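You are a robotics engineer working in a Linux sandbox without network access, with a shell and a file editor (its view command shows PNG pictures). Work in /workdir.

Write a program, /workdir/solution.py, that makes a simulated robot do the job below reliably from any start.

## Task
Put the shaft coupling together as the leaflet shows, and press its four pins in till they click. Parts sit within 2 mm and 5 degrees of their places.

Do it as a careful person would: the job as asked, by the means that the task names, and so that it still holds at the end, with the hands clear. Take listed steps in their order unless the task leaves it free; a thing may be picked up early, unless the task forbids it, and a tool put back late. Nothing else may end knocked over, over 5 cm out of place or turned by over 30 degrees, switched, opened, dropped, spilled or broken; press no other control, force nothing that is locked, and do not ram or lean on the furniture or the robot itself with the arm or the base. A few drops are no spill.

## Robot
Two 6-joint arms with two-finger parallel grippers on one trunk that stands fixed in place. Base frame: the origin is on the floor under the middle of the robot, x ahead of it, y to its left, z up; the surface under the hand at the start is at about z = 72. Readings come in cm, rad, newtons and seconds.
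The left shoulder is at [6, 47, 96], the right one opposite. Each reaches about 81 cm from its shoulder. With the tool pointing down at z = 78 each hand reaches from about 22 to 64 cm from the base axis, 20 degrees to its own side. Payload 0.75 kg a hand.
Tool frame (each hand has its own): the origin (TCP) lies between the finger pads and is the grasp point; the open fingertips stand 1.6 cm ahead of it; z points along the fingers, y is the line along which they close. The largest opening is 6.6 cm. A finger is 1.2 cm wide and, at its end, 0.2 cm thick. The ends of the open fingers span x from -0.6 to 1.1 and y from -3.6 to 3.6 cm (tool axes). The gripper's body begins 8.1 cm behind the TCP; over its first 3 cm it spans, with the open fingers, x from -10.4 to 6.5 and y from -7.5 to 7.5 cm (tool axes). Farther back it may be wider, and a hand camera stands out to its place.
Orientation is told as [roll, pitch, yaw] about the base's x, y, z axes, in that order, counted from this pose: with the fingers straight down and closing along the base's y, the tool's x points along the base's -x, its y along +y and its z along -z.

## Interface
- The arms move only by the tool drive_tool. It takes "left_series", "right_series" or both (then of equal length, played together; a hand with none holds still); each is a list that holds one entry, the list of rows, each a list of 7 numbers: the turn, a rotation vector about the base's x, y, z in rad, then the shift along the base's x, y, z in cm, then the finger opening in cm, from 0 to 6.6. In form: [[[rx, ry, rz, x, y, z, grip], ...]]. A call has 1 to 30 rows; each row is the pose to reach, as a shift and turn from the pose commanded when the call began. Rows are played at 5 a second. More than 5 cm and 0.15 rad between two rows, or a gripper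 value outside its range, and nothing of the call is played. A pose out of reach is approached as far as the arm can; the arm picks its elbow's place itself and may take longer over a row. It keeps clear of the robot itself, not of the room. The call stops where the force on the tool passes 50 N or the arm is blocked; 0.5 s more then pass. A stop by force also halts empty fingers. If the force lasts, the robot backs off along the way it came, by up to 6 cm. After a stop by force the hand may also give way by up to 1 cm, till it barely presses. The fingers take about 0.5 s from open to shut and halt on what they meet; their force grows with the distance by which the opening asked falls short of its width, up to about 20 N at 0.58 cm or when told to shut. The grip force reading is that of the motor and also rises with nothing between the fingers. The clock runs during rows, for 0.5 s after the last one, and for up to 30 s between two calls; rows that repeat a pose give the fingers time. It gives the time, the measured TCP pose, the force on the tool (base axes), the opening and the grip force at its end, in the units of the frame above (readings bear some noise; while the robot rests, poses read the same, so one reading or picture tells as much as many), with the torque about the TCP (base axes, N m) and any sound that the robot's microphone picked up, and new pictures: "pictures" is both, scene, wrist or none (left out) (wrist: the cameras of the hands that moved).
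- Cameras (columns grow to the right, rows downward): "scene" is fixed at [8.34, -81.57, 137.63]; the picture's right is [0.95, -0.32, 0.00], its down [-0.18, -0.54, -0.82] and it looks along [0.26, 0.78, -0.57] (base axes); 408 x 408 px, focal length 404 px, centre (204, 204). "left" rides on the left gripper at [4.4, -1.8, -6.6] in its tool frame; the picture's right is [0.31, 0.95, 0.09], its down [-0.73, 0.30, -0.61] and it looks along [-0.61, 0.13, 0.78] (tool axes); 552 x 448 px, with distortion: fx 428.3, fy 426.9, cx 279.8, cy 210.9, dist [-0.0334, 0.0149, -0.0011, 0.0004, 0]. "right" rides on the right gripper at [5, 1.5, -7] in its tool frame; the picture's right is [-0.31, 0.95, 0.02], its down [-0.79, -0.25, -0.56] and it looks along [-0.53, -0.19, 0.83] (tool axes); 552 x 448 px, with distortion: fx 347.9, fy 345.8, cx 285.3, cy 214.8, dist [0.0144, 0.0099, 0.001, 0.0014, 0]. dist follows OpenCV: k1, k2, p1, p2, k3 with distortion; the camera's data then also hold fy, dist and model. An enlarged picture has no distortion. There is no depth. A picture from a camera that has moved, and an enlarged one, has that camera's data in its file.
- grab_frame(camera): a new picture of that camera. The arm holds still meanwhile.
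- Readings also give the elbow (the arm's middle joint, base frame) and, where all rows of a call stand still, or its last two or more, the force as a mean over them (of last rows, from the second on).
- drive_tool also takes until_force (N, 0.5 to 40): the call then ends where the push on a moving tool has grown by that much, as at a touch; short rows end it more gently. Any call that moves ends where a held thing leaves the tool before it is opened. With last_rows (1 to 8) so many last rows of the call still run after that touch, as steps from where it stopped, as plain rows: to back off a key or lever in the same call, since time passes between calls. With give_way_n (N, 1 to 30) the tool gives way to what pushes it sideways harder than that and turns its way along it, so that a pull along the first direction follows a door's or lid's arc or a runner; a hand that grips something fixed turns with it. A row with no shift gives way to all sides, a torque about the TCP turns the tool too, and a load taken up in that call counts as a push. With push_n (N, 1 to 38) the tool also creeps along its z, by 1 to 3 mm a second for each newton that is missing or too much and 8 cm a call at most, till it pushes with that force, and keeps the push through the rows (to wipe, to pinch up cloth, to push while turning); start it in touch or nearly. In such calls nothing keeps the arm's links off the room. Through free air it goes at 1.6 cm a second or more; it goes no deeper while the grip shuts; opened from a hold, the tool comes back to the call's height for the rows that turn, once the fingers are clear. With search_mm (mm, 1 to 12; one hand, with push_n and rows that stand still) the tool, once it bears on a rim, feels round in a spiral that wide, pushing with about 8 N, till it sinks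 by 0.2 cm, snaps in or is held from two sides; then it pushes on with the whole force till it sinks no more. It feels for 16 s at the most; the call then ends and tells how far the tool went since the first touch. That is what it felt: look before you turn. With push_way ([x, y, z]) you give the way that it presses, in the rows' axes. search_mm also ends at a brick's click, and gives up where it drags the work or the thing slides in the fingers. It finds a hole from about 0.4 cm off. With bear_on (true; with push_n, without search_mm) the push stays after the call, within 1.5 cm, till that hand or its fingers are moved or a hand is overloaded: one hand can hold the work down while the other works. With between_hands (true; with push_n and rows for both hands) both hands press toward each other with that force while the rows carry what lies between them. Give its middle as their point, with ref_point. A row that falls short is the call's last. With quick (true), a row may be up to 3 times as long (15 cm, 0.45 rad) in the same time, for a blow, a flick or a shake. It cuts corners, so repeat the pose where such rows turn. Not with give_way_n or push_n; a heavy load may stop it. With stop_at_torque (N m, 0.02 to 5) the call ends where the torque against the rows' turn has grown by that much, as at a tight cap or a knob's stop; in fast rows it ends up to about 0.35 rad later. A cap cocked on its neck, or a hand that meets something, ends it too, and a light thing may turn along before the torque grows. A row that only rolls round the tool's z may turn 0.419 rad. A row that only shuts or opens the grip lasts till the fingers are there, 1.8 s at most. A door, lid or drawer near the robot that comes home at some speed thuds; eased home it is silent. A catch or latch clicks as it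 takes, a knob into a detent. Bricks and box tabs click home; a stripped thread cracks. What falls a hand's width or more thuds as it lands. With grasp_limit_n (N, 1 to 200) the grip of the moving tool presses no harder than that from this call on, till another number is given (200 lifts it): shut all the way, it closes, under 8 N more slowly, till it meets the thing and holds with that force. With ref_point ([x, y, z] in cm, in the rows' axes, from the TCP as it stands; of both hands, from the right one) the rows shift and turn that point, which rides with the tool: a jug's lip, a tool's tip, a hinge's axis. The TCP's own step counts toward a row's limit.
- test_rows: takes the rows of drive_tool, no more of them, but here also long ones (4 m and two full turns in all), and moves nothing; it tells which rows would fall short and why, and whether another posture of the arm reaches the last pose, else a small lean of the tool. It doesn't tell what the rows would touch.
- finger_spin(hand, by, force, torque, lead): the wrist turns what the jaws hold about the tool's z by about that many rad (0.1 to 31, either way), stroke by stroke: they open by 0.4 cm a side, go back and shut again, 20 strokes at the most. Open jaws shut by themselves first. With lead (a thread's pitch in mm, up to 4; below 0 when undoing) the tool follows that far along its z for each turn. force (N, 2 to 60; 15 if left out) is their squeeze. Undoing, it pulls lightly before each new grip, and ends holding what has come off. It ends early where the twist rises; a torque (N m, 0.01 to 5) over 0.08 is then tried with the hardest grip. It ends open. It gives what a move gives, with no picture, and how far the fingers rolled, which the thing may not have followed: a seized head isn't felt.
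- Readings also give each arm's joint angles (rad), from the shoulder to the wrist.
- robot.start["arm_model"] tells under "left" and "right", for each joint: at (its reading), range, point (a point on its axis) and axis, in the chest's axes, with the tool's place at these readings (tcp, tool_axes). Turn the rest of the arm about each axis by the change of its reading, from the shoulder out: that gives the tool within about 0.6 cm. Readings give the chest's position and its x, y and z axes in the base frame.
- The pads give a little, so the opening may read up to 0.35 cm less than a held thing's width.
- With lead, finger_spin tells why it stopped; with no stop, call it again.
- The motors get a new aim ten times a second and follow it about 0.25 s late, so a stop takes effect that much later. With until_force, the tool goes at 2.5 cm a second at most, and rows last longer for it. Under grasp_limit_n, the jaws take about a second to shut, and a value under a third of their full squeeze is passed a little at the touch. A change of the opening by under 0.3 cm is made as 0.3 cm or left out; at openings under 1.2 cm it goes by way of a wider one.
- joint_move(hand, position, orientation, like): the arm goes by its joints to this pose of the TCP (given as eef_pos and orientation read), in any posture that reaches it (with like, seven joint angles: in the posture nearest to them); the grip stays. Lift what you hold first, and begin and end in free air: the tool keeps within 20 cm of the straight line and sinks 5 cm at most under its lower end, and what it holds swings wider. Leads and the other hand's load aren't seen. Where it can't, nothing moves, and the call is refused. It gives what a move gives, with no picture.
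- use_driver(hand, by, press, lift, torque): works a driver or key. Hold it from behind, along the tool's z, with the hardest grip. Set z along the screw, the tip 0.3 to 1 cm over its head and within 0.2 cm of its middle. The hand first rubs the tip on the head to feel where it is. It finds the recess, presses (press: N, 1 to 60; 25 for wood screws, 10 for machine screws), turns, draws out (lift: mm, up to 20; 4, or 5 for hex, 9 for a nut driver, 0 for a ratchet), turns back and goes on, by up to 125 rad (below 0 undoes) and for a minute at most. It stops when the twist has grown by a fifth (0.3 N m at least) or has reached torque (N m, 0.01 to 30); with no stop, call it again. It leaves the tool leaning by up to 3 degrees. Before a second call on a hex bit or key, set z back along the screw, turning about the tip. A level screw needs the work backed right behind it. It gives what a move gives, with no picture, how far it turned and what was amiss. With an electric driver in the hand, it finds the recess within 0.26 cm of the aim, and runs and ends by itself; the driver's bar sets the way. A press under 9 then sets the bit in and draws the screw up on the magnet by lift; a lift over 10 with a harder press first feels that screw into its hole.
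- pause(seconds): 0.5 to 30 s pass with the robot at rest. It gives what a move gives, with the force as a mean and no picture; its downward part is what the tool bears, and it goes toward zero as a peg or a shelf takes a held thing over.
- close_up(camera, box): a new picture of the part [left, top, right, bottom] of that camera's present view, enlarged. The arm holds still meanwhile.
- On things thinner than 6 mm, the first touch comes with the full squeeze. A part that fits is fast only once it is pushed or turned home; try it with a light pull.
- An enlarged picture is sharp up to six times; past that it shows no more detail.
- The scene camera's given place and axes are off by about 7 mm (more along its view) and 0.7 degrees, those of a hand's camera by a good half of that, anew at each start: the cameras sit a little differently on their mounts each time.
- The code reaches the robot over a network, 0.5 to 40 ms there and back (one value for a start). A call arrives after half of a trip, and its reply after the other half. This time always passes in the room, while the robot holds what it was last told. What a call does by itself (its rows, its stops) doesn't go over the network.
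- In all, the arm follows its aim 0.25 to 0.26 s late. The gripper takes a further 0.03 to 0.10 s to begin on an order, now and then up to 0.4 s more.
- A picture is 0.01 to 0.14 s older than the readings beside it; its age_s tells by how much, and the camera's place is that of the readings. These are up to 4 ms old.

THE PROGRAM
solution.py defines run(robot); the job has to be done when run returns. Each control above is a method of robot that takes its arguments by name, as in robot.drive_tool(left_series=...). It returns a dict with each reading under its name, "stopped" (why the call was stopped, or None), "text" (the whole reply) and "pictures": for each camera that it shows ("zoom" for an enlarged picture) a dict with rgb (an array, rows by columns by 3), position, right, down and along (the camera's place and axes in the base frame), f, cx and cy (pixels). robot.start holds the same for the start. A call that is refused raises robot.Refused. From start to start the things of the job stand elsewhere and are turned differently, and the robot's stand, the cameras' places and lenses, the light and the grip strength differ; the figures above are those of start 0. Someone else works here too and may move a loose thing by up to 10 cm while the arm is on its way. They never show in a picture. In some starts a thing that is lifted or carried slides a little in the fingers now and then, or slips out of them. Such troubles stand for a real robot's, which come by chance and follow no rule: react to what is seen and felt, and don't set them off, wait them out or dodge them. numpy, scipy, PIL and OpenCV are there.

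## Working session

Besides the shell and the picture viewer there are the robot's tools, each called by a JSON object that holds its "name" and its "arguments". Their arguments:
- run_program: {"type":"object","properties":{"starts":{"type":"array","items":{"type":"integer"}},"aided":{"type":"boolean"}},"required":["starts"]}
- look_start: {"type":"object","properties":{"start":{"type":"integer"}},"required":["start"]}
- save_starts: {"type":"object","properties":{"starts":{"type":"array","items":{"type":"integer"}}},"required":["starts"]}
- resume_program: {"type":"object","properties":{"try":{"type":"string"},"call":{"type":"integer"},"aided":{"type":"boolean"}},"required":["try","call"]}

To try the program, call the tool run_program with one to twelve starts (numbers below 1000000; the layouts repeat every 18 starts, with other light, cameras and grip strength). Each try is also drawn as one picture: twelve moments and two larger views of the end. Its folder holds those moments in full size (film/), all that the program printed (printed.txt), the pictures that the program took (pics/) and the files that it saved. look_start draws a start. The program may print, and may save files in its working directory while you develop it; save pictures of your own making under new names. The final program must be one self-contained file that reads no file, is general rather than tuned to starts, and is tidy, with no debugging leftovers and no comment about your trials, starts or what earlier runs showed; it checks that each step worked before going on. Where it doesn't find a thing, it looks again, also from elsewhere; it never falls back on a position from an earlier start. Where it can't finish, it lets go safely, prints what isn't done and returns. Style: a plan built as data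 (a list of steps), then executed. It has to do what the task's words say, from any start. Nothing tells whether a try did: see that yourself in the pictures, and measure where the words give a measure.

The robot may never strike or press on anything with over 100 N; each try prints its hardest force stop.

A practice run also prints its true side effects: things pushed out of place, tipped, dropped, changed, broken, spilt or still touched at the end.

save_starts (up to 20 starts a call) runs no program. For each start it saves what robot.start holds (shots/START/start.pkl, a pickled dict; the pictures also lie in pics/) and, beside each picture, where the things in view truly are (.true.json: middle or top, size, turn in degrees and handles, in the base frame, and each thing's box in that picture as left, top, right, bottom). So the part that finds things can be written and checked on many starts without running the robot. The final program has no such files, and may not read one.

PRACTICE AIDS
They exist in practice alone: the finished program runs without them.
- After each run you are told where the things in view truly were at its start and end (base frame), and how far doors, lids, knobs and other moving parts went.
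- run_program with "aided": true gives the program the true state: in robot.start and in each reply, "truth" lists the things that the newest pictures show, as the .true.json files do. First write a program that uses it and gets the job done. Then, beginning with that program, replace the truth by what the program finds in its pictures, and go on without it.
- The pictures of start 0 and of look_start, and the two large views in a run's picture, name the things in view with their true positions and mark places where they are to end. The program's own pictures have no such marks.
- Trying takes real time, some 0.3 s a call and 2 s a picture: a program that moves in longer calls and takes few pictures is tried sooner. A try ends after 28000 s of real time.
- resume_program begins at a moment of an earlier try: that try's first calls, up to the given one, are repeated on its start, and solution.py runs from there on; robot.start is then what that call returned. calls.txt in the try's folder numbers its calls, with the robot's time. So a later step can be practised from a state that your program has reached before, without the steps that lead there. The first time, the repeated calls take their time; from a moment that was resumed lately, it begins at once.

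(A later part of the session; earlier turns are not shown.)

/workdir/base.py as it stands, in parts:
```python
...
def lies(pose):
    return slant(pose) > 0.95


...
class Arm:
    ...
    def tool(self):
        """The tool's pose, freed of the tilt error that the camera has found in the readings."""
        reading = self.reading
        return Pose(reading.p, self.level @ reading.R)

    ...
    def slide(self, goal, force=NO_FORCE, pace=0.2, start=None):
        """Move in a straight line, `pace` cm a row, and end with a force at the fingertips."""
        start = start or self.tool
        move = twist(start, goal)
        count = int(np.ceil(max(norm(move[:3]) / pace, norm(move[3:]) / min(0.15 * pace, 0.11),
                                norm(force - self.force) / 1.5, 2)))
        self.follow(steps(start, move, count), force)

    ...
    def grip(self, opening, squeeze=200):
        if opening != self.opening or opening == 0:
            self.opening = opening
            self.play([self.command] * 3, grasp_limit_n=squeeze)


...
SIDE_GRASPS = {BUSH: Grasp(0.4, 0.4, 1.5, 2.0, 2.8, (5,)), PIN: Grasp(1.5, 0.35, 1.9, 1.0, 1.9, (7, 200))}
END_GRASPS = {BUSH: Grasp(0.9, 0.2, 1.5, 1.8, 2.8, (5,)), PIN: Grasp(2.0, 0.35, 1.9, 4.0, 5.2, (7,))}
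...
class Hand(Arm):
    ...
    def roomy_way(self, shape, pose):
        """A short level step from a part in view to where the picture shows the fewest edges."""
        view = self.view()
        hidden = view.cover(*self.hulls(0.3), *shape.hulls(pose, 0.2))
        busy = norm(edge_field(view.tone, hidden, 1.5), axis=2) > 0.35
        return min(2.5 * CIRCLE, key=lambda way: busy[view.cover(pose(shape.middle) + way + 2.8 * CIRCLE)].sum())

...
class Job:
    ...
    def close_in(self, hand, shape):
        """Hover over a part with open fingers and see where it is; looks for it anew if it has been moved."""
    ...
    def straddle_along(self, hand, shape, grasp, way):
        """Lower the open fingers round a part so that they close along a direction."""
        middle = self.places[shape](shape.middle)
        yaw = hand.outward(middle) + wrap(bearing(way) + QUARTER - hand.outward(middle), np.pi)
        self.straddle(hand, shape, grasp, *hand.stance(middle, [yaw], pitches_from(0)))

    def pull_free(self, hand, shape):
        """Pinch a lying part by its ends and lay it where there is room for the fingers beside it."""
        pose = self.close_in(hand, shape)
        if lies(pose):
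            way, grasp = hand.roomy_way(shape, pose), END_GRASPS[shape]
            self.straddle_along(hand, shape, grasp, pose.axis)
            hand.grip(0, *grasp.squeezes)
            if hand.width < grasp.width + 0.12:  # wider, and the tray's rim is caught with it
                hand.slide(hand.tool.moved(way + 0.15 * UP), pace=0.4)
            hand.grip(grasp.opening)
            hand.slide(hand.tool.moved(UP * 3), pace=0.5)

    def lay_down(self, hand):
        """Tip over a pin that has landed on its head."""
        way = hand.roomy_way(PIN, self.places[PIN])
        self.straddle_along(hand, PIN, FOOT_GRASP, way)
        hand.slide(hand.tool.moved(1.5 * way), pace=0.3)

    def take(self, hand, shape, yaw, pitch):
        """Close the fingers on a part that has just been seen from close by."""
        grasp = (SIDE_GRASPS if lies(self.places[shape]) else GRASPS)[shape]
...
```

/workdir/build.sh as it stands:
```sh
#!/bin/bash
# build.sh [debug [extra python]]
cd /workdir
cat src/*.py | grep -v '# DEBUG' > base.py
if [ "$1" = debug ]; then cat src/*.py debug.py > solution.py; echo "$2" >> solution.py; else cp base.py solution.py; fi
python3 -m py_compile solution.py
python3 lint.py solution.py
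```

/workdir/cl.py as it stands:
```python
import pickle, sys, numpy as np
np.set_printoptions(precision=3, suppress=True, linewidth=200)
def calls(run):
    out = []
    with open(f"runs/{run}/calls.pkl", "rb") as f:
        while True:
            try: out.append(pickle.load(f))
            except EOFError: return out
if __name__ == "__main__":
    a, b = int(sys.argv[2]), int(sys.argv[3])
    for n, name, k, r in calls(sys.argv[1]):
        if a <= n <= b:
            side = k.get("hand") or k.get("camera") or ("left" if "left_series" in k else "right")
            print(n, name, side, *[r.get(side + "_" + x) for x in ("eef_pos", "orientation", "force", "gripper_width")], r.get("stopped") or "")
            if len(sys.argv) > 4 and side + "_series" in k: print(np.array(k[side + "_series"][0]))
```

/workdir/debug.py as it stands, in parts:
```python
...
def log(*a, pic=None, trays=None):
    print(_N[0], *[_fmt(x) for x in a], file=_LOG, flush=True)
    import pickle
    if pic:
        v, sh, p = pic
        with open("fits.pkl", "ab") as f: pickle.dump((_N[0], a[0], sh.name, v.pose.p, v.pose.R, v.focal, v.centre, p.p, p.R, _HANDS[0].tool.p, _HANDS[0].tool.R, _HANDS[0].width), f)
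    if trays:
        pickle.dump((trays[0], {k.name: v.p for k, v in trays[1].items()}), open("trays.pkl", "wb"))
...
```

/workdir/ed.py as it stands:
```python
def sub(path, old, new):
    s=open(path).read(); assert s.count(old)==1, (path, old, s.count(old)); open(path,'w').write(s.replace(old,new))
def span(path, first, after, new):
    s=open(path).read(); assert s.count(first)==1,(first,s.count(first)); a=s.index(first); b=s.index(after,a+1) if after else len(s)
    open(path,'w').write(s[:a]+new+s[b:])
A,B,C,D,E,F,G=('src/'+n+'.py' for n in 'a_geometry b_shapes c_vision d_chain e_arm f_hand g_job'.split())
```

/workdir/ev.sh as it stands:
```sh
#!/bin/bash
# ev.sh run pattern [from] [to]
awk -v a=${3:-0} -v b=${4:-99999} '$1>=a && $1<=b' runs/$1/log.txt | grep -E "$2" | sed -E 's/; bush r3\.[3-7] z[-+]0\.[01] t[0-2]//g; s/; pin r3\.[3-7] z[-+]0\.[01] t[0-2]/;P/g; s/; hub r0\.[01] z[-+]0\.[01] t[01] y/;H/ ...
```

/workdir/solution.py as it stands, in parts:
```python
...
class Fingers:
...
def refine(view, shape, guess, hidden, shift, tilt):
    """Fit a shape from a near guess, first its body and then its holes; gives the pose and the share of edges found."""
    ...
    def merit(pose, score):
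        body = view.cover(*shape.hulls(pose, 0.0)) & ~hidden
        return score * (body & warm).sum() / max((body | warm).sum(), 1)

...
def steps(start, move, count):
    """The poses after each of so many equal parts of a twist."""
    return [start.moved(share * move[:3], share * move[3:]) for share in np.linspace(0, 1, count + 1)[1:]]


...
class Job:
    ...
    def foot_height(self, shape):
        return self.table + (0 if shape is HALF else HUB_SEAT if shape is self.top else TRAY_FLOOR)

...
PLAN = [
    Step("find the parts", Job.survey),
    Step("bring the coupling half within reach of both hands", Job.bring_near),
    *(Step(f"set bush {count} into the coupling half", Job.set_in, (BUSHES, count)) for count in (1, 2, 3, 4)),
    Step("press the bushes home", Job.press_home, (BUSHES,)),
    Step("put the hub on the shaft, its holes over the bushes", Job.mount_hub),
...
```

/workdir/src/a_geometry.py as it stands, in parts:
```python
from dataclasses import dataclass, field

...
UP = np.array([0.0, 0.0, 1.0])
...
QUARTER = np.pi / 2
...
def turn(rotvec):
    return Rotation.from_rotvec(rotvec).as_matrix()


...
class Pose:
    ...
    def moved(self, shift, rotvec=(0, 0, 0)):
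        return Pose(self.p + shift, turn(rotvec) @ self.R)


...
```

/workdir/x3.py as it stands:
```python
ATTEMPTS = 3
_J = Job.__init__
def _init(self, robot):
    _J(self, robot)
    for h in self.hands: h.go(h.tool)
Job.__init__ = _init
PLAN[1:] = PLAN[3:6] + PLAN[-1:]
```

```bash
cd /workdir && ./ev.sh 058_start105 "." 110 172 | cut -c1-220; python3 cl.py 058_start105 128 146 | cut -c1-200
```

```text
110 spot bush 0.11 [32.34 -28.21 72.23] off [-0.14 0.1 -1.47] lean [-5.64 3.33]
111 spot bush 0.12 [27.84 -25.12 76.63] off [-0.22 -1.19 2.93] lean [-1.21 -1.24]
115 spot bush 0.18 [27.78 -24.32 75.17] off [-0.26 0.27 1.46] lean [0.45 0.76]
116 spot bush 0.20 [32.8 -29.08 73.31] off [0.27 -0.26 -0.39] lean [4.75 5.42]
120 spot bush 0.16 [29.37 -37.77 76.95] off [-0.75 -0.06 3.25] lean [1.43 3.86]
121 spot bush 0.17 [32.98 -28.47 71.53] off [0.56 0.29 -2.18] lean [-6.78 12.02]
122 fallen bush 0.69 [30.36 -38.61 74.14] off [0.1 0.19 -0.56] axis [-0.07 1. 0.]
126 spot bush 0.74 [30.61 -38.12 74.08] off [0.25 0.49 -0.06] lean [88.47 7.33]
127 stance [94.74 74.93 -0. 88.77]
133 spot bush 0.65 [30.52 -37.96 74.04] off [-0.09 0.16 -0.04] lean [87.4 7.38]
145 felt down 0.46 [-0.40 0.20 0.30]
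152 spot bush 0.75 [30.72 -38.09 74.03] off [0.2 -0.13 -0.01] lean [87.61 7.77]
159 spot bush 0.73 [30.73 -38.03 74.05] off [0.01 0.06 0.02] lean [87.81 7.66]
168 felt down -0.06 [-0.80 -1.10 -0.30]
169 pinched 2.02 [0.96 2.31 0.]
171 SETBACK the bush lay too close to something T 34.5,1.3/-177/0; bush r3.5 z+0.5 t0
171 ===== set bush 2 into the half
128 drive_tool right [30.56, -37.43, 85.32] [-0.005, 0.075, 1.37] [-2.5, -0.4, -0.3] 6.59 
129 drive_tool right [30.63, -37.45, 85.35] [0.012, 0.073, 1.649] [2.7, 1.7, -0.5] 6.59 
130 joint_move right [30.61, -37.4, 85.26] [0.012, 0.07, 1.658] [0.3, 0.2, 2.0] 6.59 
131 drive_tool right [30.6, -37.39, 79.21] [0.016, 0.07, 1.654] [0.8, 0.4, 1.3] 6.59 
132 joint_move right [30.47, -37.45, 77.59] [0.016, 0.07, 1.653] [0.8, -0.2, 2.7] 6.59 
133 close_up right None None None None 
134 drive_tool right [30.45, -37.59, 77.54] [0.014, 0.075, 1.651] [0.9, -0.1, 1.7] 2.81 
135 joint_move right [30.42, -37.38, 77.17] [0.014, 0.071, 1.651] [-2.5, -2.0, 1.4] 2.81 
136 joint_move right [30.44, -37.34, 76.73] [0.016, 0.071, 1.648] [-2.7, -2.2, 1.4] 2.81 
137 drive_tool right [30.54, -37.42, 76.34] [0.01, 0.075, 1.653] [1.9, -0.4, 1.7] 2.81 
138 drive_tool right [30.46, -37.32, 75.94] [0.012, 0.071, 1.656] [-0.7, -1.5, 1.7] 2.81 
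139 drive_tool right [30.46, -37.34, 75.69] [0.015, 0.075, 1.656] [-5.3, -2.8, 9.7] 2.74 
140 drive_tool right [30.51, -37.34, 75.67] [0.007, 0.073, 1.646] [-7.1, -1.5, 23.9] 2.7 
141 drive_tool right [30.51, -37.33, 75.69] [0.006, 0.075, 1.651] [-2.2, -0.1, 11.1] 2.74 
142 drive_tool right [30.53, -37.33, 75.68] [0.006, 0.075, 1.651] [-7.6, -1.4, 18.9] 2.74 
143 drive_tool right [30.57, -37.28, 75.71] [0.01, 0.075, 1.655] [-3.1, -1.1, 10.3] 2.74 
144 drive_tool right [30.58, -37.3, 75.7] [0.009, 0.073, 1.655] [-1.2, 2.1, 16.4] 2.74 
145 drive_tool right [30.54, -37.29, 75.72] [0.01, 0.075, 1.655] [-0.4, 0.2, 0.3] 2.81 
146 test_rows right None None None None 
```

```bash
cd /workdir && head -20 src/a_geometry.py && cat > /tmp/e.py <<'EOF'
from ed import *
span(G, '    def pull_free(self, hand, shape):', '    def lay_down(self, hand):', '''    def pull_free(self, hand, shape):
        """Pinch a lying part by its ends, or else round its middle, and lay it where the fingers have room beside it."""
        middle_grasp = replace(SIDE_GRASPS[shape], height=0.6 * shape.height)
        for grasp, angle in ((END_GRASPS[shape], 0.0), (middle_grasp, QUARTER)):
            pose = self.close_in(hand, shape)
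            if not lies(pose):
                return
            way = hand.roomy_way(shape, pose)
            self.straddle_along(hand, shape, grasp, turn(UP * angle) @ pose.axis)
            hand.grip(0, grasp.squeezes[0])
            log("pinched", hand.width, way)  # DEBUG
            caught_rim = hand.width > grasp.width + 0.12
            if not caught_rim:
                hand.slide(hand.tool.moved(way + 0.15 * UP), pace=0.4)
            hand.grip(grasp.opening)
            hand.slide(hand.tool.moved(UP * 3), pace=0.5)
            if not caught_rim:
                return

''')
sub(A, 'from dataclasses import dataclass', 'from dataclasses import dataclass, replace')
EOF
PYTHONPATH=. python3 /tmp/e.py && ./build.sh debug "$(cat x3.py | sed 's/ATTEMPTS = 3/ATTEMPTS = 5/')"
```

```text
from dataclasses import dataclass, field

import cv2
import numpy as np
from scipy import ndimage
from scipy.spatial.transform import Rotation

# ---------------------------------------------------------------- geometry

UP = np.array([0.0, 0.0, 1.0])
FINGERS_DOWN = np.diag([-1.0, 1.0, -1.0])
QUARTER = np.pi / 2
norm = np.linalg.norm


def vec(*values):
    return np.array(values, float)


def unit(v):
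```

```bash
cd /workdir && sed -i '1s/.*/from dataclasses import dataclass, field, replace/' src/a_geometry.py && ./build.sh debug "$(cat x3.py | sed 's/ATTEMPTS = 3/ATTEMPTS = 5/')" && head -3 solution.py && grep -n "def lay_down" solution.py
```

```text
from dataclasses import dataclass, field, replace

import cv2
1216:    def lay_down(self, hand):
```

{"name": "resume_program", "arguments": {"try": "034_start105", "call": 237, "aided": true}}

```text
start 105: the program ran to its end; ended at 767 s after 490 calls; force stops 0; side effects: none; picture: runs/059_start105/film.png
truly, at the start (base frame, cm): coupling half middle [48.2, -1.7, 76.5], turned 177.0 degrees; coupling hub middle [44.9, -24.3, 75.1], turned 155.0 degrees; rubber bush middle [32.1, -18.7, 74.0], turned -179.0 degrees; rubber bush middle [30.8, -23.3, 74.0], turned 31.0 degrees; rubber bush middle [30.9, -26.9, 74.0], turned 122.0 degrees; rubber bush middle [32.1, -35.0, 74.0], turned -44.0 degrees; coupling pin middle [37.5, 28.5, 75.1], turned -155.0 degrees; coupling pin middle [35.9, 18.2, 75.1], turned 23.0 degrees; coupling pin middle [45.4, 28.4, 75.1], turned -53.0 degrees; coupling pin middle [43.7, 16.5, 75.1], turned -68.0 degrees; coupling pin tray middle [40.7, 22.4, 73.7], turned -94.0 degrees; coupling bush tray middle [38.2, -24.8, 73.4], turned -81.0 degrees; flapped carton near flap middle [66.3, 5.6, 82.7], turned to 181.3 degrees (shut 0.0, open 186.0); shaft coupling leaflet middle [64.8, -27.6, 86.0], turned -92.0 degrees; steel sleeve middle [67.0, 32.6, 79.7], turned 105.0 degrees
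truly, at the end (base frame, cm): coupling half middle [34.2, 1.0, 76.5], turned -179.0 degrees; coupling hub middle [45.0, -24.2, 75.1], turned 155.0 degrees; rubber bush middle [36.6, 3.5, 77.2], turned -168.0 degrees; rubber bush middle [31.7, 3.4, 77.5], turned 134.0 degrees; rubber bush middle [31.8, -1.5, 77.4], turned 168.0 degrees; rubber bush middle [36.8, -1.5, 77.4], turned -164.0 degrees; coupling pin middle [37.5, 28.5, 75.1], turned -155.0 degrees; coupling pin middle [35.9, 18.2, 75.1], turned 23.0 degrees; coupling pin middle [45.4, 28.4, 75.1], turned -53.0 degrees; coupling pin middle [43.7, 16.5, 75.1], turned -68.0 degrees; coupling bush tray middle [38.3, -24.7, 73.4], turned -80.0 degrees; coupling pin tray middle [40.7, 22.4, 73.7], turned -94.0 degrees; shaft coupling leaflet middle [64.8, -27.6, 86.0], turned -92.0 degrees
truly, parts that move: flapped carton near flap turns from 0 (shut) to 186 (open) degrees: 181.3 at the start, 181.3 to 181.3 on the way, 181.3 at the end
set bush 2 into the coupling half: the bush lay too close to something
The coupling is put together.
clicks 0 time 766.8
T half[34.2, 1.0, 76.5]/-179/0; bush r3.5 z+0.5 t0; bush r3.5 z+0.8 t177; bush r3.5 z+0.7 t0; bush r3.6 z+0.7 t179
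calls 481 real 572 cpu 34
```

```bash
cd /workdir && ./build.sh && python3 lint.py solution.py x; wc solution.py; sed -n 1,290p solution.py
```

```text
unused set()
long [267, 362, 441, 692, 758, 1183, 1460]
 1591  8605 74453 solution.py
from dataclasses import dataclass, field, replace

import cv2
import numpy as np
from scipy import ndimage
from scipy.spatial.transform import Rotation

# ---------------------------------------------------------------- geometry

UP = np.array([0.0, 0.0, 1.0])
FINGERS_DOWN = np.diag([-1.0, 1.0, -1.0])
QUARTER = np.pi / 2
norm = np.linalg.norm


def vec(*values):
    return np.array(values, float)


def unit(v):
    return v / np.maximum(norm(v, axis=-1, keepdims=True), 1e-12)


def turn(rotvec):
    return Rotation.from_rotvec(rotvec).as_matrix()


def rotvec_of(matrix):
    return Rotation.from_matrix(matrix).as_rotvec()


def swing(a, b):
    """The shortest rotation vector that takes direction a to direction b."""
    axis = np.cross(a, b)
    return unit(axis) * np.arctan2(norm(axis), a @ b)


def wrap(angle, period=2 * np.pi):
    return (angle + period / 2) % period - period / 2


def bearing(v):
    return np.arctan2(v[1], v[0])


def heading(angle):
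    return np.stack([np.cos(angle), np.sin(angle), np.zeros_like(angle)], axis=-1)


CIRCLE = heading(np.linspace(0, 2 * np.pi, 32, endpoint=False))


def depth_in(corners, points):
    """How far points lie inside the hull of some corners, seen from above."""
    hull = cv2.convexHull(corners[:, :2].astype(np.float32))
    return np.array([cv2.pointPolygonTest(hull, (float(x), float(y)), True) for x, y, _ in points])


@dataclass
class Pose:
    """A rigid transform; `a @ b` chains two of them, `a(points)` applies one."""
    p: np.ndarray
    R: np.ndarray = field(default_factory=lambda: np.eye(3))

    def __call__(self, points):
        return np.asarray(points) @ self.R.T + self.p

    def __matmul__(self, other):
        return Pose(self(other.p), self.R @ other.R)

    @property
    def inverse(self):
        return Pose(-self.p @ self.R, self.R.T)

    @property
    def axis(self):
        return self.R[:, 2]

    def moved(self, shift, rotvec=(0, 0, 0)):
        return Pose(self.p + shift, turn(rotvec) @ self.R)


class View:
    """A picture without distortion, and the pose of the camera that took it."""

    def __init__(self, picture, frame=None):
        axes = np.column_stack([picture["right"], picture["down"], picture["along"]])
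        self.pose = Pose(np.array(picture["position"], float), Rotation.from_matrix(axes).as_matrix())
        if frame is not None:
            self.pose = frame @ self.pose
        self.focal = vec(picture["f"], picture.get("fy", picture["f"]))
        self.centre = vec(picture["cx"], picture["cy"]) - 0.5
        self.rgb = np.ascontiguousarray(picture["rgb"], np.uint8)
        if picture.get("dist") is not None:
            lens = np.diag([*self.focal, 1.0])
            lens[:2, 2] = self.centre
            maps = cv2.initUndistortRectifyMap(lens, np.array(picture["dist"], float), None, lens,
                                               self.rgb.shape[1::-1], cv2.CV_32FC1)
            self.rgb = cv2.remap(self.rgb, *maps, cv2.INTER_CUBIC, borderMode=cv2.BORDER_REPLICATE)
        self.size = vec(*self.rgb.shape[1::-1])
        self.tone = cv2.GaussianBlur(np.log(self.rgb.astype(np.float32) + 40), (0, 0), 0.8)

    def depth(self, points):
        return self.pose.inverse(points)[..., 2]

    def project(self, points):
        local = self.pose.inverse(points)
        return local[..., :2] / np.maximum(local[..., 2:], 0.05) * self.focal + self.centre

    def ray(self, pixels):
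        flat = (np.asarray(pixels) - self.centre) / self.focal
        return unit(np.concatenate([flat, np.ones_like(flat[..., :1])], axis=-1) @ self.pose.R.T)

    def at_height(self, pixels, z):
        ray = self.ray(pixels)
        return self.pose.p + ray * (z - self.pose.p[2]) / np.minimum(ray[..., 2:], -1e-3)

    def shows(self, pixels, margin=3):
        return np.all((pixels >= margin) & (pixels <= self.size - 1 - margin), axis=-1)

    def scale(self, point):
        """Pixels per cm at a point."""
        return self.focal[0] / max(self.depth(point), 0.05)

    def cover(self, *point_sets):
        """The mask of what the convex hulls of these point sets cover."""
        mask = np.zeros(self.rgb.shape[:2], np.uint8)
        for points in point_sets:
            pixels = np.clip(self.project(points), -2e4, 2e4)
            cv2.fillConvexPoly(mask, cv2.convexHull(np.round(pixels).astype(np.int32)), 1)
        return mask > 0


def sample(image, pixels):
    """Bilinear samples of an image at a two-dimensional array of pixel positions."""
    return cv2.remap(image, pixels.astype(np.float32), None, cv2.INTER_LINEAR, borderMode=cv2.BORDER_REPLICATE)


# ---------------------------------------------------------------- shapes (cm)

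HOLE_CIRCLE = 3.5
HALF_FACE = 4.6
HUB_FACE = 1.2
PIN_SHANK = 2.8
TIP = vec(0.25, 0.0, 1.6)  # midway between the fingertips, in the tool frame


def hole_offset(index):
    return HOLE_CIRCLE * heading(index * QUARTER)


def slant(pose):
    return norm(swing(pose.axis, UP))


def lies(pose):
    return slant(pose) > 0.95


def misalignment(hub, half):
    """The angle by which the holes of one pose are turned past those of another."""
    return wrap(bearing(hub.R[:, 0]) - bearing(half.R[:, 0]), QUARTER)


class Shape:
    """A turned part on its foot, as (height, radius) profiles of its outside, its bore and its four holes.

    A large part takes a small one, its `insert`, in each hole. A small part has a hue within `redness`,
    and its top stands `proud` of the hole when it is home.
    """

    def __init__(self, name, outside, bore=(), holes=(), insert=None, redness=None, proud=0.0):
        self.name, self.insert, self.redness, self.proud = name, insert, redness, proud
        self.outside, self.bore, self.holes = (np.array(x, float).reshape(-1, 2) for x in (outside, bore, holes))
        self.height = self.outside[-1, 0]
        self.face = self.holes[-1, 0] if len(holes) else self.height
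        self.radius = self.outside[:, 1].max()
        self.middle = UP * 0.6 * self.height
        self.extent = np.hypot(self.radius, 0.35 * self.height)

    def contains(self, points, skin=0.012):
        z, r = points[..., 2], np.hypot(points[..., 0], points[..., 1])
        below, above = (np.interp(z + dz, *self.outside.T, left=0, right=0) for dz in (-skin, skin))
        inside = r < np.minimum(below, above) - skin
        if len(self.bore):
            inside &= r > np.interp(z, *self.bore.T, left=-1) + skin
        if len(self.holes):
            x, y = np.abs(points[..., 0]), np.abs(points[..., 1])
            off_hole = np.hypot(np.maximum(x, y) - HOLE_CIRCLE, np.minimum(x, y))
            inside &= off_hole > np.interp(z, *self.holes.T, left=-1) + skin
        return inside

    def edges(self, eye, spacing, with_holes):
        """Points and tangents of the edges seen from `eye`, in the part's own frame."""
        rings = [(UP * z, r) for z, r in [*self.outside, *self.bore]]
        if with_holes:
            rings += [(hole_offset(k) + UP * z, r) for k in range(4) for z, r in self.holes[1:]]
        points, tangents = [], []
        for centre, r in rings:
            angles = np.linspace(0, 2 * np.pi, int(np.clip(2 * np.pi * r / spacing, 16, 100)), endpoint=False)
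            points.append(centre + r * heading(angles))
            tangents.append(heading(angles + QUARTER))
        for (z0, r), (z1, r1) in zip(self.outside, self.outside[1:]):
            if r == r1 and norm(eye[:2]) > 1.1 * r:
                heights = np.linspace(z0, z1, max(4, int(0.5 * (z1 - z0) / spacing)))[1:-1, None]
                for side in (1, -1):
                    points.append(r * heading(bearing(eye) + side * np.arccos(r / norm(eye[:2]))) + heights * UP)
                    tangents.append(np.ones_like(heights) * UP)
        points, tangents = np.vstack(points), np.vstack(tangents)
        steps = np.r_[0.06:0.6:0.06, 0.6:2 * self.extent:0.2][:, None]
        seen = ~self.contains(points[:, None] + unit(eye - points)[:, None] * steps).any(axis=1)
        return points[seen], tangents[seen]

    def hulls(self, pose, margin=0.08):
        """Convex point sets that together enclose the part."""
        return [pose(np.vstack([(r + margin) * CIRCLE + UP * z for z in (z0 - 2 * margin, z1 + 2 * margin)]))
                for (z0, r), (z1, r1) in zip(self.outside, self.outside[1:]) if r == r1]


BUSH = Shape("bush", redness=(0.36, 1.2), proud=0.3,
             outside=[(0, 0.88), (0.12, 1.0), (1.68, 1.0), (1.8, 0.88)],
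             bore=[(0, 0.65), (0.12, 0.53), (1.68, 0.53), (1.8, 0.65)])
PIN = Shape("pin", redness=(-0.3, 0.44), proud=1.2,
            outside=[(0, 0.38), (0.12, 0.5), (PIN_SHANK, 0.5), (PIN_SHANK, 0.8), (3.88, 0.8), (4.0, 0.68)])
HALF = Shape("coupling half", insert=BUSH,
             outside=[(0, 3.4), (2.4, 3.4), (2.4, 5.07), (HALF_FACE, 5.07), (HALF_FACE, 0.9), (7.4, 0.9), (7.6, 0.7)],
             holes=[(2.8, 1.03), (4.5, 1.03), (HALF_FACE, 1.13)])
HUB = Shape("hub", insert=PIN,
            outside=[(0, 5.08), (1.1, 5.08), (HUB_FACE, 4.99), (HUB_FACE, 1.9), (3.9, 1.9), (4.0, 1.8)],
            bore=[(0, 0.93), (3.9, 0.93), (4.0, 1.03)],
            holes=[(0, 0.53), (1.08, 0.53), (HUB_FACE, 0.65)])
PARTS = HALF, HUB, BUSH, PIN


class SquashedBush:
    """A bush that the fingers have flattened along its y."""
    middle = BUSH.middle
    insert = None

    def __init__(self, opening):
        self.scale = vec(1, (opening + 0.06) / (2 * BUSH.radius), 1)

    def edges(self, eye, spacing, with_holes):
        points, tangents = BUSH.edges(eye / self.scale, spacing, with_holes)
        return points * self.scale, tangents * self.scale


class Fingers:
    """The two wedge-shaped fingers at an opening, in the tool frame."""
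    middle = TIP
    insert = None

    def __init__(self, opening):
        self.opening = opening

    def corners(self, side, back):
        """Inner near, inner far, outer near and outer far corner, `back` cm behind the tip."""
        near, far = 0.75 + 0.197 * back, -0.24 - 0.357 * back
        inner, outer = self.opening / 2 + 0.1 * back, self.opening / 2 + 0.153 + 0.45 * back
        return np.array([(x, side * y, TIP[2] - back) for y in (inner, outer) for x in (near, far)])

    def edges(self, eye, spacing, with_holes):
        """The outline of the tips for a camera that looks between them."""
        points, tangents = [], []
        for side in (1, -1):
            tip, root = self.corners(side, 0.0), self.corners(side, 2.2)
            for a, b, count in ((root[1], tip[1], 20), (tip[1], tip[0], 16), (tip[0], tip[2], 2), (tip[2], root[2], 20)):
                points.append(np.linspace(a, b, count + 2)[1:-1])
                tangents.append(np.tile(side * unit(b - a), (count, 1)))
        return np.vstack(points), np.vstack(tangents)

    def hulls(self, pose, margin=0.08):
        grow = margin * np.array([(1, -1, 1), (-1, -1, 1), (1, 1, 1), (-1, 1, 1)])
        return [pose(np.vstack([self.corners(side, back) + grow * (1, side, 1) for back in (0.0, 6.0)]))
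                for side in (1, -1)]


# ---------------------------------------------------------------- vision

def outline(view, shape, pose, gap, with_holes=False):
    """Visible edge points of a posed shape: in its own frame, in pixels, and their normals in the picture."""
    spacing = max(0.08, gap / view.scale(pose(shape.middle)))
    points, tangents = shape.edges(pose.inverse(view.pose.p), spacing, with_holes)
    pixels = view.project(pose(points))
    along = unit(view.project(pose(points + 0.01 * tangents)) - pixels)
    return points, pixels, np.column_stack([along[:, 1], -along[:, 0]])


def edge_peaks(view, pixels, normals, reach):
    """Offsets and strengths (0 to 1) of the clearest picture edges along each normal."""
```

```bash
cd /workdir && sed -n 290,575p base.py
```

```text
    """Offsets and strengths (0 to 1) of the clearest picture edges along each normal."""
    offsets = np.arange(-reach - 2, reach + 3)
    line = pixels[:, None] + normals[:, None] * offsets[:, None]
    along = np.column_stack([-normals[:, 1], normals[:, 0]])[:, None]
    profile = np.mean([sample(view.tone, line + k * along) for k in range(-2, 3)], axis=0)
    slope = norm(profile[:, 2:] - profile[:, :-2], axis=2) / 2
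    grain = np.clip(np.percentile(slope, 35), 0.001, 0.008)
    before, here, after = slope[:, :-2], slope[:, 1:-1], slope[:, 2:]
    is_peak = (here > before) & (here >= after) & (here > 2.5 * grain)
    place = offsets[2:-2] + is_peak * 0.5 * (before - after) / np.minimum(before - 2 * here + after, -1e-9)
    strength = is_peak * here ** 2 / (here ** 2 + (5 * grain) ** 2)
    best = np.argsort(-strength, axis=1)[:, :6]
    return np.take_along_axis(place, best, axis=1), np.take_along_axis(strength, best, axis=1)


def fit_edges(view, shape, pose, hidden, shift, tilt, with_holes=False):
    """Fit a shape's edges to the picture from a near guess; gives the pose and the share of edges found."""
    rng = np.random.default_rng(0)
    pivot = Pose(shape.middle)
    score = 0.0
    for shrink, starts in ((1.0, 40), (0.4, 20), (0.2, 1), (0.1, 1)):
        points, pixels, normals = outline(view, shape, pose, 7, with_holes)
        usable = view.shows(pixels)
        usable[usable] = ~hidden[pixels[usable, 1].astype(int), pixels[usable, 0].astype(int)]
        if usable.sum() < max(25, 0.05 * len(usable)):
            return pose, 0.0
        points, pixels, normals = points[usable], pixels[usable], normals[usable]

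        def nudged(step, pose=pose):
            return (pose @ pivot).moved(step[:3], step[3:]) @ pivot.inverse

        jacobian = np.column_stack([((view.project(nudged(1e-4 * e)(points)) - pixels) * normals).sum(axis=1) / 1e-4
                                    for e in np.eye(6)])
        prior = shrink * np.repeat([shift, tilt], 3)
        spread = np.sqrt(np.mean(jacobian ** 2 @ prior ** 2))
        place, strength = edge_peaks(view, pixels, normals, int(np.clip(2 * spread, 8, 70)))
        steps = rng.normal(size=(starts, 6)) * prior
        steps[0] = 0
        for width in np.geomspace(max(0.6 * spread, 1.5), max(0.08 * spread, 1.0), 10):
            miss = place - (steps @ jacobian.T)[..., None]
            match = strength * np.exp(-0.5 * (miss / width) ** 2)
            weight = match.max(axis=2)
            pull = weight * (match * miss).sum(axis=2) / (match.sum(axis=2) + 1e-9)
            normal = (jacobian.T * weight[:, None]) @ jacobian + np.diag((width / prior) ** 2)
            steps += 1.3 * np.linalg.solve(normal, (pull @ jacobian)[..., None])[..., 0]
        best = weight.mean(axis=1).argmax()
        pose, score = nudged(steps[best]), weight[best].mean()
    return pose, score


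def edge_field(tone, hidden, blur):
    """The direction of a picture's edges as doubled-angle vectors, smeared by `blur` pixels."""
    tone = cv2.GaussianBlur(tone, (0, 0), 0.8)
    gx, gy = (cv2.Sobel(tone, cv2.CV_32F, *order, scale=1 / 8) for order in ((1, 0), (0, 1)))
    xx, yy, xy = (gx * gx).sum(axis=2), (gy * gy).sum(axis=2), (gx * gy).sum(axis=2)
    weight = ~hidden / (xx + yy + np.clip(12 * np.median(xx + yy), 1e-4, 1e-3))
    field_ = cv2.GaussianBlur(np.dstack([(xx - yy) * weight, 2 * xy * weight]).astype(np.float32), (0, 0), blur)
    field_[[0, -1]] = field_[:, [0, -1]] = 0
    return field_


def agreement(field_, pixels, normals):
    """How well each row of edge pixels lies along the picture's edges."""
    x, y = normals[..., 0], normals[..., 1]
    return (sample(field_, pixels) * np.dstack([x * x - y * y, 2 * x * y])).sum(axis=(1, 2)) / pixels.shape[1]


def sweep(view, field_, shape, guess, across, along):
    """The best match of a shape within `across` cm beside and `along` cm along the line of sight to a guess."""
    middle = guess(shape.middle)
    sight = unit(middle - view.pose.p)
    points, pixels, normals = outline(view, shape, guess, 14)
    if shape in (BUSH, PIN) and lies(guess):  # rings seen edge-on crowd into a line, which any straight edge would match
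        apart = np.unique(pixels // 16, axis=0, return_index=True)[1]
        points, normals = points[apart], normals[apart]
    reach = across * view.scale(middle)
    ticks = np.linspace(-reach, reach, 2 * int(np.clip(reach / 2, 2, 30)) + 1)
    slides = np.stack(np.meshgrid(ticks, ticks), axis=-1).reshape(-1, 2).astype(np.float32)
    found = []
    for farther in np.linspace(-along, along, 7):
        pose = guess.moved(farther * sight)
        scores = agreement(field_, view.project(pose(points)).astype(np.float32) + slides[:, None], normals)
        ray = view.ray(view.project(middle) + slides[scores.argmax()])
        found.append((pose.moved(norm(pose(shape.middle) - view.pose.p) * (ray - sight)), scores.max()))
    return max(found, key=lambda fit: fit[1])


def find_holes(view, hidden, shape, pose):
    """Turn a pose about its axis till each hole, or the top of an insert in it, lies on one in the picture.

    Gives the turned pose and, by hole, how far the inserts that it shows stand over the face.
    """
    field_, insert = edge_field(view.tone, hidden, 1.5), shape.insert
    centres = HOLE_CIRCLE * heading(np.radians(np.arange(360)))

    def ring_scores(z, radius):
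        pixels = view.project(pose(centres[:, None] + radius * CIRCLE + UP * z))
        along = unit(np.roll(pixels, 1, axis=1) - np.roll(pixels, -1, axis=1))
        return agreement(field_, pixels, along[..., ::-1] * (1, -1))

    tops = np.arange(insert.proud - 0.2, insert.height - 0.4, 0.08)
    rims = np.vstack([insert.outside[-2:], insert.bore[-2:]]) - (insert.height, 0)
    empty = np.mean([ring_scores(z, r) for z, r in shape.holes[-2:]], axis=0)
    upright = np.mean([[ring_scores(shape.face + top + z, r) for z, r in rims] for top in tops], axis=1)
    filled = ndimage.grey_dilation(upright, structure=-0.01 * np.arange(-3, 4)[None] ** 2, mode="wrap")
    angle = int(wrap((np.maximum(empty, filled.max(axis=0)).reshape(4, 90) ** 2).sum(axis=0).argmax(), 90))
    return pose.moved(0, pose.axis * np.radians(angle)), {
        hole: tops[filled[:, k].argmax()] for hole, k in enumerate(range(angle, angle + 360, 90))
        if filled[:, k].max() > max(empty[k], 0.3)}


def refine(view, shape, guess, hidden, shift, tilt):
    """Fit a shape from a near guess, first its body and then its holes; gives the pose and the share of edges found."""
    pose, score = fit_edges(view, shape, guess, hidden, shift, tilt)
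    if shape.insert and score > 0.2:
        pose, tops = find_holes(view, hidden, shape, pose)
        rim = (shape.insert.radius + 0.15) * CIRCLE + UP * shape.face
        inserts = [pose(hole_offset(hole) + np.vstack([rim, rim + UP * top])) for hole, top in tops.items()]
        pose, score = fit_edges(view, shape, pose, hidden | view.cover(*inserts), shift / 2, 0.012, with_holes=True)
    return pose, score


def match(view, shape, guess, hidden, across, along, tilt=0.04):
    """Search round a guess, then fit; gives the pose and the share of edges found."""
    if view.depth(guess(shape.middle)) < 3:
        return guess, 0.0
    scale = view.scale(guess(shape.middle))
    field_ = edge_field(view.tone, hidden, np.clip(across * scale / 40, 1.5, 5))
    pose = sweep(view, field_, shape, guess, across, along)[0]
    pose = sweep(view, field_, shape, pose, across / 4, along / 2)[0]
    return refine(view, shape, pose, hidden, np.clip(8 / scale, 0.12, 0.5), tilt)


def warmth(tone):
    """Above zero for orange and brass, below it for blue."""
    return tone[..., 0] - tone[..., 2]


def match_fallen(view, shape, middle, hidden):
    """Fit a small part that lies or leans any way round with its middle near a point."""
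    def merit(pose, score):
        body = view.cover(*shape.hulls(pose, 0.0)) & ~hidden
        return score * (body & warm).sum() / max((body | warm).sum(), 1)

    field_, warm, guesses = edge_field(view.tone, hidden, 4.0), (warmth(view.tone) > 0.3) & ~hidden, []
    tips = [(0.5, 2), (1.0, 2), (1.5, 1)] + ([(2.0, 1), (np.pi, len(CIRCLE))] if shape is PIN else [])
    for tip, stride in tips:
        for way in CIRCLE[::stride]:
            R = turn(tip * way)
            guesses.append(sweep(view, field_, shape, Pose(middle - R @ shape.middle, R), 1.5, 1.0))
    guesses.sort(key=lambda fit: -merit(*fit))
    return max((refine(view, shape, guess, hidden, 0.25, 0.12) for guess, _ in guesses[:6]), key=lambda fit: merit(*fit))


def discs(view, hidden, z, radius):
    """The centres of the clearest level circles of a radius at a height."""
    cell = 0.15
    ticks = np.arange(-33, 33, cell)
    plane = view.at_height(view.centre, z) + np.stack(np.meshgrid(ticks, ticks, 0), axis=-1)[:, :, 0]
    pixels = view.project(plane)
    unseen = ~view.shows(pixels) | (sample(hidden.astype(np.float32), pixels) > 0)
    field_ = edge_field(sample(view.tone, pixels), unseen, 1.5)
    y, x = cell * np.mgrid[-40:41, -40:41]
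    ring = np.abs(np.hypot(x, y) - radius) < cell
    score = sum(cv2.filter2D(field_[..., k], -1, ring * wave(2 * np.arctan2(y, x)) / ring.sum())
                for k, wave in enumerate((np.cos, np.sin)))
    peaks = (score == ndimage.maximum_filter(score, 41)) & (score > 0.3)
    return list(plane[peaks][np.argsort(-score[peaks])[:3]])


def warm_spots(view, hidden, z, redness):
    """The centres of the small warm patches whose hue lies in a range, taken to be at a height."""
    labels = ndimage.label((warmth(view.tone) > 0.3) & ~hidden)[0]
    spots = []
    for index, box in enumerate(ndimage.find_objects(labels), 1):
        patch = labels[box] == index
        spot = view.at_height(np.argwhere(patch).mean(axis=0)[::-1] + (box[1].start, box[0].start), z)
        red, green, blue = view.tone[box][patch].mean(axis=0)
        if 0.6 < patch.sum() / view.scale(spot) ** 2 < 10 and redness[0] < (red - green) / (red - blue) < redness[1]:
            spots.append(spot)
    return sorted(spots, key=lambda spot: norm(view.project(spot) - view.centre))


def tone_round(view, centre, radius):
    """The usual colour on a level circle."""
    return np.median(sample(view.tone, view.project(centre + radius * CIRCLE)[None])[0], axis=0)


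def candidates(view, hidden, shape, foot):
    """Where a shape may stand with its foot at about a height, the likeliest place first."""
    if shape.redness:
        top = 0.7 * shape.height
        spots = warm_spots(view, hidden, foot + top, shape.redness)
    else:
        top = shape.face
        spots = [spot for spot in discs(view, hidden, foot + top, shape.radius)
                 if (warmth(tone_round(view, spot, 2.2)) < -0.26) == (shape is HALF)]
    return [spot - UP * top for spot in spots]


def tray_outline(view, hidden, spot):
    """The corners of what the picture shows of the tray under a spot."""
    tray, table = tone_round(view, spot, 2.5), np.median(view.tone[~hidden], axis=0)
    alike = (norm(view.tone - tray, axis=2) < 0.5 * norm(table - tray)) & ~hidden
    labels = ndimage.label(ndimage.binary_opening(alike, iterations=2))[0]
    votes = np.bincount(labels[view.cover(spot + 3 * CIRCLE)], minlength=2)
    pixels = np.vstack([np.argwhere(labels == votes[1:].argmax() + 1)[:, ::-1], view.project(spot + 2 * CIRCLE)])
    return view.at_height(cv2.convexHull(pixels.astype(np.float32))[:, 0], spot[2])


def filled_holes(view, hidden, shape, pose):
    """The holes over which a ring, at one of the heights that an insert's top may have, is of an insert's colour."""
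    plain = max(warmth(tone_round(view, pose(UP * shape.face), 4.8)), 0)
    heights = shape.face + shape.insert.proud + np.arange(0, 1.7, 0.1)
    rings = (shape.insert.radius - 0.25) * CIRCLE + UP * heights[:, None, None]

    def warm_share(hole):
        pixels = view.project(pose(hole_offset(hole) + rings))
        seen = view.shows(pixels) & (sample(hidden.astype(np.float32), pixels) == 0)
        warm = seen & (warmth(sample(view.tone, pixels)) > plain + 0.12)
        return np.max(warm.mean(axis=1) / np.maximum(seen.mean(axis=1), 0.4))

    return [hole for hole in range(4) if warm_share(hole) > 0.5]


# ---------------------------------------------------------------- arms

def twist(start, end):
    """Shift and rotation vector that take one pose to another."""
    return np.r_[end.p - start.p, rotvec_of(end.R @ start.R.T)]


def steps(start, move, count):
    """The poses after each of so many equal parts of a twist."""
    return [start.moved(share * move[:3], share * move[3:]) for share in np.linspace(0, 1, count + 1)[1:]]


class Chain:
    """The kinematics of one arm."""

    def __init__(self, model, chest):
        self.used = norm(model["axis"], axis=1) > 0.5
        self.home = np.array(model["at"])[self.used]
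        self.limits = np.array(model["range"])[self.used]
        self.points = np.array(model["point"])[self.used] + chest
        self.axes = unit(np.array(model["axis"])[self.used])
        self.tool = Pose(model["tcp"] + chest, Rotation.from_matrix(np.transpose(model["tool_axes"])).as_matrix())
        self.shoulder, elbow, wrist = self.points[[1, 2, 4]]
        self.upper_arm, self.forearm = norm(elbow - self.shoulder), norm(wrist - elbow)
        self.hand_length = norm(self.tool.p - wrist)

    def forward(self, q):
        """The tool's pose and its Jacobian."""
        frame, axes, points = Pose(np.zeros(3)), [], []
        for axis, point, rotation in zip(self.axes, self.points, turn(self.axes * (q - self.home)[:, None])):
            axes.append(frame.R @ axis)
            points.append(frame(point))
            frame = frame @ Pose(point - rotation @ point, rotation)
        tool = frame @ self.tool
        return tool, np.hstack([np.cross(axes, tool.p - points), axes]).T

    def solve(self, goal, q):
        """The joint angles near q that bring the tool as close to the goal as the arm allows."""
        for _ in range(25):
            tool, jacobian = self.forward(q)
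            for _ in range(2):
                step = np.linalg.solve(jacobian.T @ jacobian + 1e-3 * np.eye(6), jacobian.T @ twist(tool, goal))
                jacobian[:, np.where(step < 0, q <= self.limits[:, 0], q >= self.limits[:, 1])] = 0
            q = np.clip(q + step / max(1.0, np.abs(step).max() / 0.25), *self.limits.T)
            if np.abs(step).max() < 1e-5:
                break
        return q

    def span(self, tool):
        """From the shoulder to the wrist."""
        return tool.p - self.hand_length * tool.axis - self.shoulder

    def spare_reach(self, tool):
        return self.upper_arm + self.forearm - norm(self.span(tool))

    def forearm_slope(self, span):
        at_wrist = (span @ span + self.forearm ** 2 - self.upper_arm ** 2) / (2 * norm(span) * self.forearm)
        return np.arcsin(unit(span)[2]) - np.arccos(np.clip(at_wrist, -1, 1))

    def within_reach(self, tool):
        return tool.moved(unit(self.span(tool)) * min(self.spare_reach(tool) - 0.2, 0))
```

```bash
cd /workdir && cat lint.py; for n in 267 362 441 692 758 1183 1460; do sed -n "${n}p" solution.py; done; cat debug.py
```

```text
import ast,sys,builtins,symtable
src=open(sys.argv[1]).read(); t=ast.parse(src)
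defined={n.name for n in ast.walk(t) if isinstance(n,(ast.FunctionDef,ast.ClassDef))}|{n.attr for n in ast.walk(t) if isinstance(n,ast.Attribute) and isinstance(n.ctx,ast.Store)}|{n.id for c in ast.walk(t) if isinstance(c,ast.ClassDef) for b in c.body if not isinstance(b,ast.FunctionDef) for n in ast.walk(b) if isinstance(n,ast.Name)}
for n in ast.walk(t):
    if isinstance(n,ast.Attribute) and isinstance(n.value,ast.Name) and n.value.id in('self','hand','job','Job','fit','shape','view','pose','grasp','load','step','other') and n.attr not in defined: print('ATTR',n.lineno,n.attr)
top=symtable.symtable(src,'s','exec'); glob={s.get_name() for s in top.get_symbols() if s.is_assigned() or s.is_imported()}
def walk(tb):
    for s in tb.get_symbols():
        if s.is_global() and s.is_referenced() and s.get_name() not in glob and not hasattr(builtins,s.get_name()): print('NAME',tb.get_name(),s.get_name())
    for c in tb.get_children(): walk(c)
walk(top)
if len(sys.argv)>2:
    used={n.id for n in ast.walk(t) if isinstance(n,ast.Name) and isinstance(n.ctx,ast.Load)}|{n.attr for n in ast.walk(t) if isinstance(n,ast.Attribute) and isinstance(n.ctx,ast.Load)}
    print('unused',(defined|glob)-used-{'run','__init__','__call__','__matmul__'})
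    print('long',[i+1 for i,l in enumerate(src.split('\n')) if len(l)>120])
            for a, b, count in ((root[1], tip[1], 20), (tip[1], tip[0], 16), (tip[0], tip[2], 2), (tip[2], root[2], 20)):
    if shape in (BUSH, PIN) and lies(guess):  # rings seen edge-on crowd into a line, which any straight edge would match
    return max((refine(view, shape, guess, hidden, 0.25, 0.12) for guess, _ in guesses[:6]), key=lambda fit: merit(*fit))
        """Move a short way through free air: by the joints, or by rows where that is refused, as near the other hand."""
        """Come down in short steps and stir where something is in the way; tells whether the goal was nearly reached."""
        """Pinch a lying part by its ends, or else round its middle, and lay it where the fingers have room beside it."""
        self.table = np.median([pose.p[2] - self.foot_height(shape) + self.table for shape, pose in self.places.items()])


np.set_printoptions(precision=2, suppress=True, linewidth=250)
_LOG = open("log.txt", "w"); _N = [0, 0.0]; _TRUTH = {}
def _fmt(x):
    if isinstance(x, (float, np.floating)): return f"{x:.2f}"
    if isinstance(x, list): return "[" + " ".join(_fmt(y) for y in x) + "]"
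    return str(x)
def log(*a, pic=None, trays=None):
    print(_N[0], *[_fmt(x) for x in a], file=_LOG, flush=True)
    import pickle
    if pic:
        v, sh, p = pic
        with open("fits.pkl", "ab") as f: pickle.dump((_N[0], a[0], sh.name, v.pose.p, v.pose.R, v.focal, v.centre, p.p, p.R, _HANDS[0].tool.p, _HANDS[0].tool.R, _HANDS[0].width), f)
    if trays:
        pickle.dump((trays[0], {k.name: v.p for k, v in trays[1].items()}), open("trays.pkl", "wb"))
def true_state(st):
    T = st.get("truth")
    if not T: return ""
    H = [t for t in T if t["name"] == "coupling half"]
    if not H: return "T?"
    c = vec(*H[0]["centre"]); out = [f"T half{H[0]['centre']}/{H[0]['yaw']:.0f}/{H[0]['tilt']}"]
    for t in T:
        if t["name"] in ("rubber bush", "coupling pin", "coupling hub") and norm(vec(*t["centre"])[:2] - c[:2]) < 7:
            d = vec(*t["centre"]) - c
            out.append(f"{t['name'][-4:].strip()} r{norm(d[:2]):.1f} z{d[2] - {'ush': .2, 'pin': 1.5, 'hub': 3.1}[t['name'][-3:]]:+.1f} t{t['tilt']}" + (f" y{(t['yaw'] - H[0]['yaw'] + 45) % 90 - 45:.0f}" if "hub" in t["name"] else ""))
    return "; ".join(out)
_HANDS = [None]
_view = Hand.view
def _view2(self, *a, **k):
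    _HANDS[0] = self
    return _view(self, *a, **k)
Hand.view = _view2
class _Counted:
    def __init__(self, robot): self._r = robot
    def __getattr__(self, name):
        x = getattr(self._r, name)
        if name in ("start", "Refused"): return x
        def call(**k):
            r = x(**k); _N[0] += 1
            import pickle
            with open("calls.pkl", "ab") as f: pickle.dump((_N[0], name, k, {a: b for a, b in r.items() if a != "pictures"}), f)
            return r
        return call
_run = run
def run(robot):
    import time; t = time.time()
    _run(_Counted(robot)); print(true_state(_HANDS[0].state)); print("calls", _N[0], "real", round(time.time() - t), "cpu", round(time.process_time()))
```

```bash
cd /workdir && cat > /tmp/e.py <<'EOF'
from ed import *
sub(A, 'from dataclasses import', '''"""Puts the shaft coupling together: four bushes into the half, the hub onto its shaft, four pins pressed home.

The parts are found by fitting their shapes to the pictures of the hand cameras. PLAN, at the end, lists the steps.
"""
from dataclasses import''')
sub(B, '''            for a, b, count in ((root[1], tip[1], 20), (tip[1], tip[0], 16), (tip[0], tip[2], 2), (tip[2], root[2], 20)):
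''', '''            path = root[1], tip[1], tip[0], tip[2], root[2]
            for a, b, count in zip(path, path[1:], (20, 16, 2, 20)):
''')
sub(C, '# rings seen edge-on crowd into a line, which any straight edge would match', '# rings seen edge-on crowd into a line that any straight edge matches')
sub(C, '''    return max((refine(view, shape, guess, hidden, 0.25, 0.12) for guess, _ in guesses[:6]), key=lambda fit: merit(*fit))
''', '''    fits = [refine(view, shape, guess, hidden, 0.25, 0.12) for guess, _ in guesses[:6]]
    return max(fits, key=lambda fit: merit(*fit))
''')
sub(E, 'Move a short way through free air: by the joints, or by rows where that is refused, as near the other hand.', 'Move a short way through free air: by the joints, or by rows where that is refused.')
sub(E, 'Come down in short steps and stir where something is in the way; tells whether the goal was nearly reached.', 'Come down in short steps and stir where something is in the way; tells whether the goal is near.')
sub(G, 'and lay it where the fingers have room beside it.', 'and lay it where the fingers have more room.')
sub(G, '''        self.table = np.median([pose.p[2] - self.foot_height(shape) + self.table for shape, pose in self.places.items()])
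''', '''        self.table += np.median([pose.p[2] - self.foot_height(shape) for shape, pose in self.places.items()])
''')
EOF
PYTHONPATH=. python3 /tmp/e.py && ./build.sh && python3 lint.py solution.py x; grep -n "log(\|DEBUG\|truth\|open(" solution.py; rm -rf src_bak_060; cp -r src src_bak_060; df -h /workdir | tail -1; du -sh runs
```

```text
unused set()
long []
105:        self.tone = cv2.GaussianBlur(np.log(self.rgb.astype(np.float32) + 40), (0, 0), 0.8)
/dev/vda        252G  6.5G   75G   8% /
5.0G	runs
```

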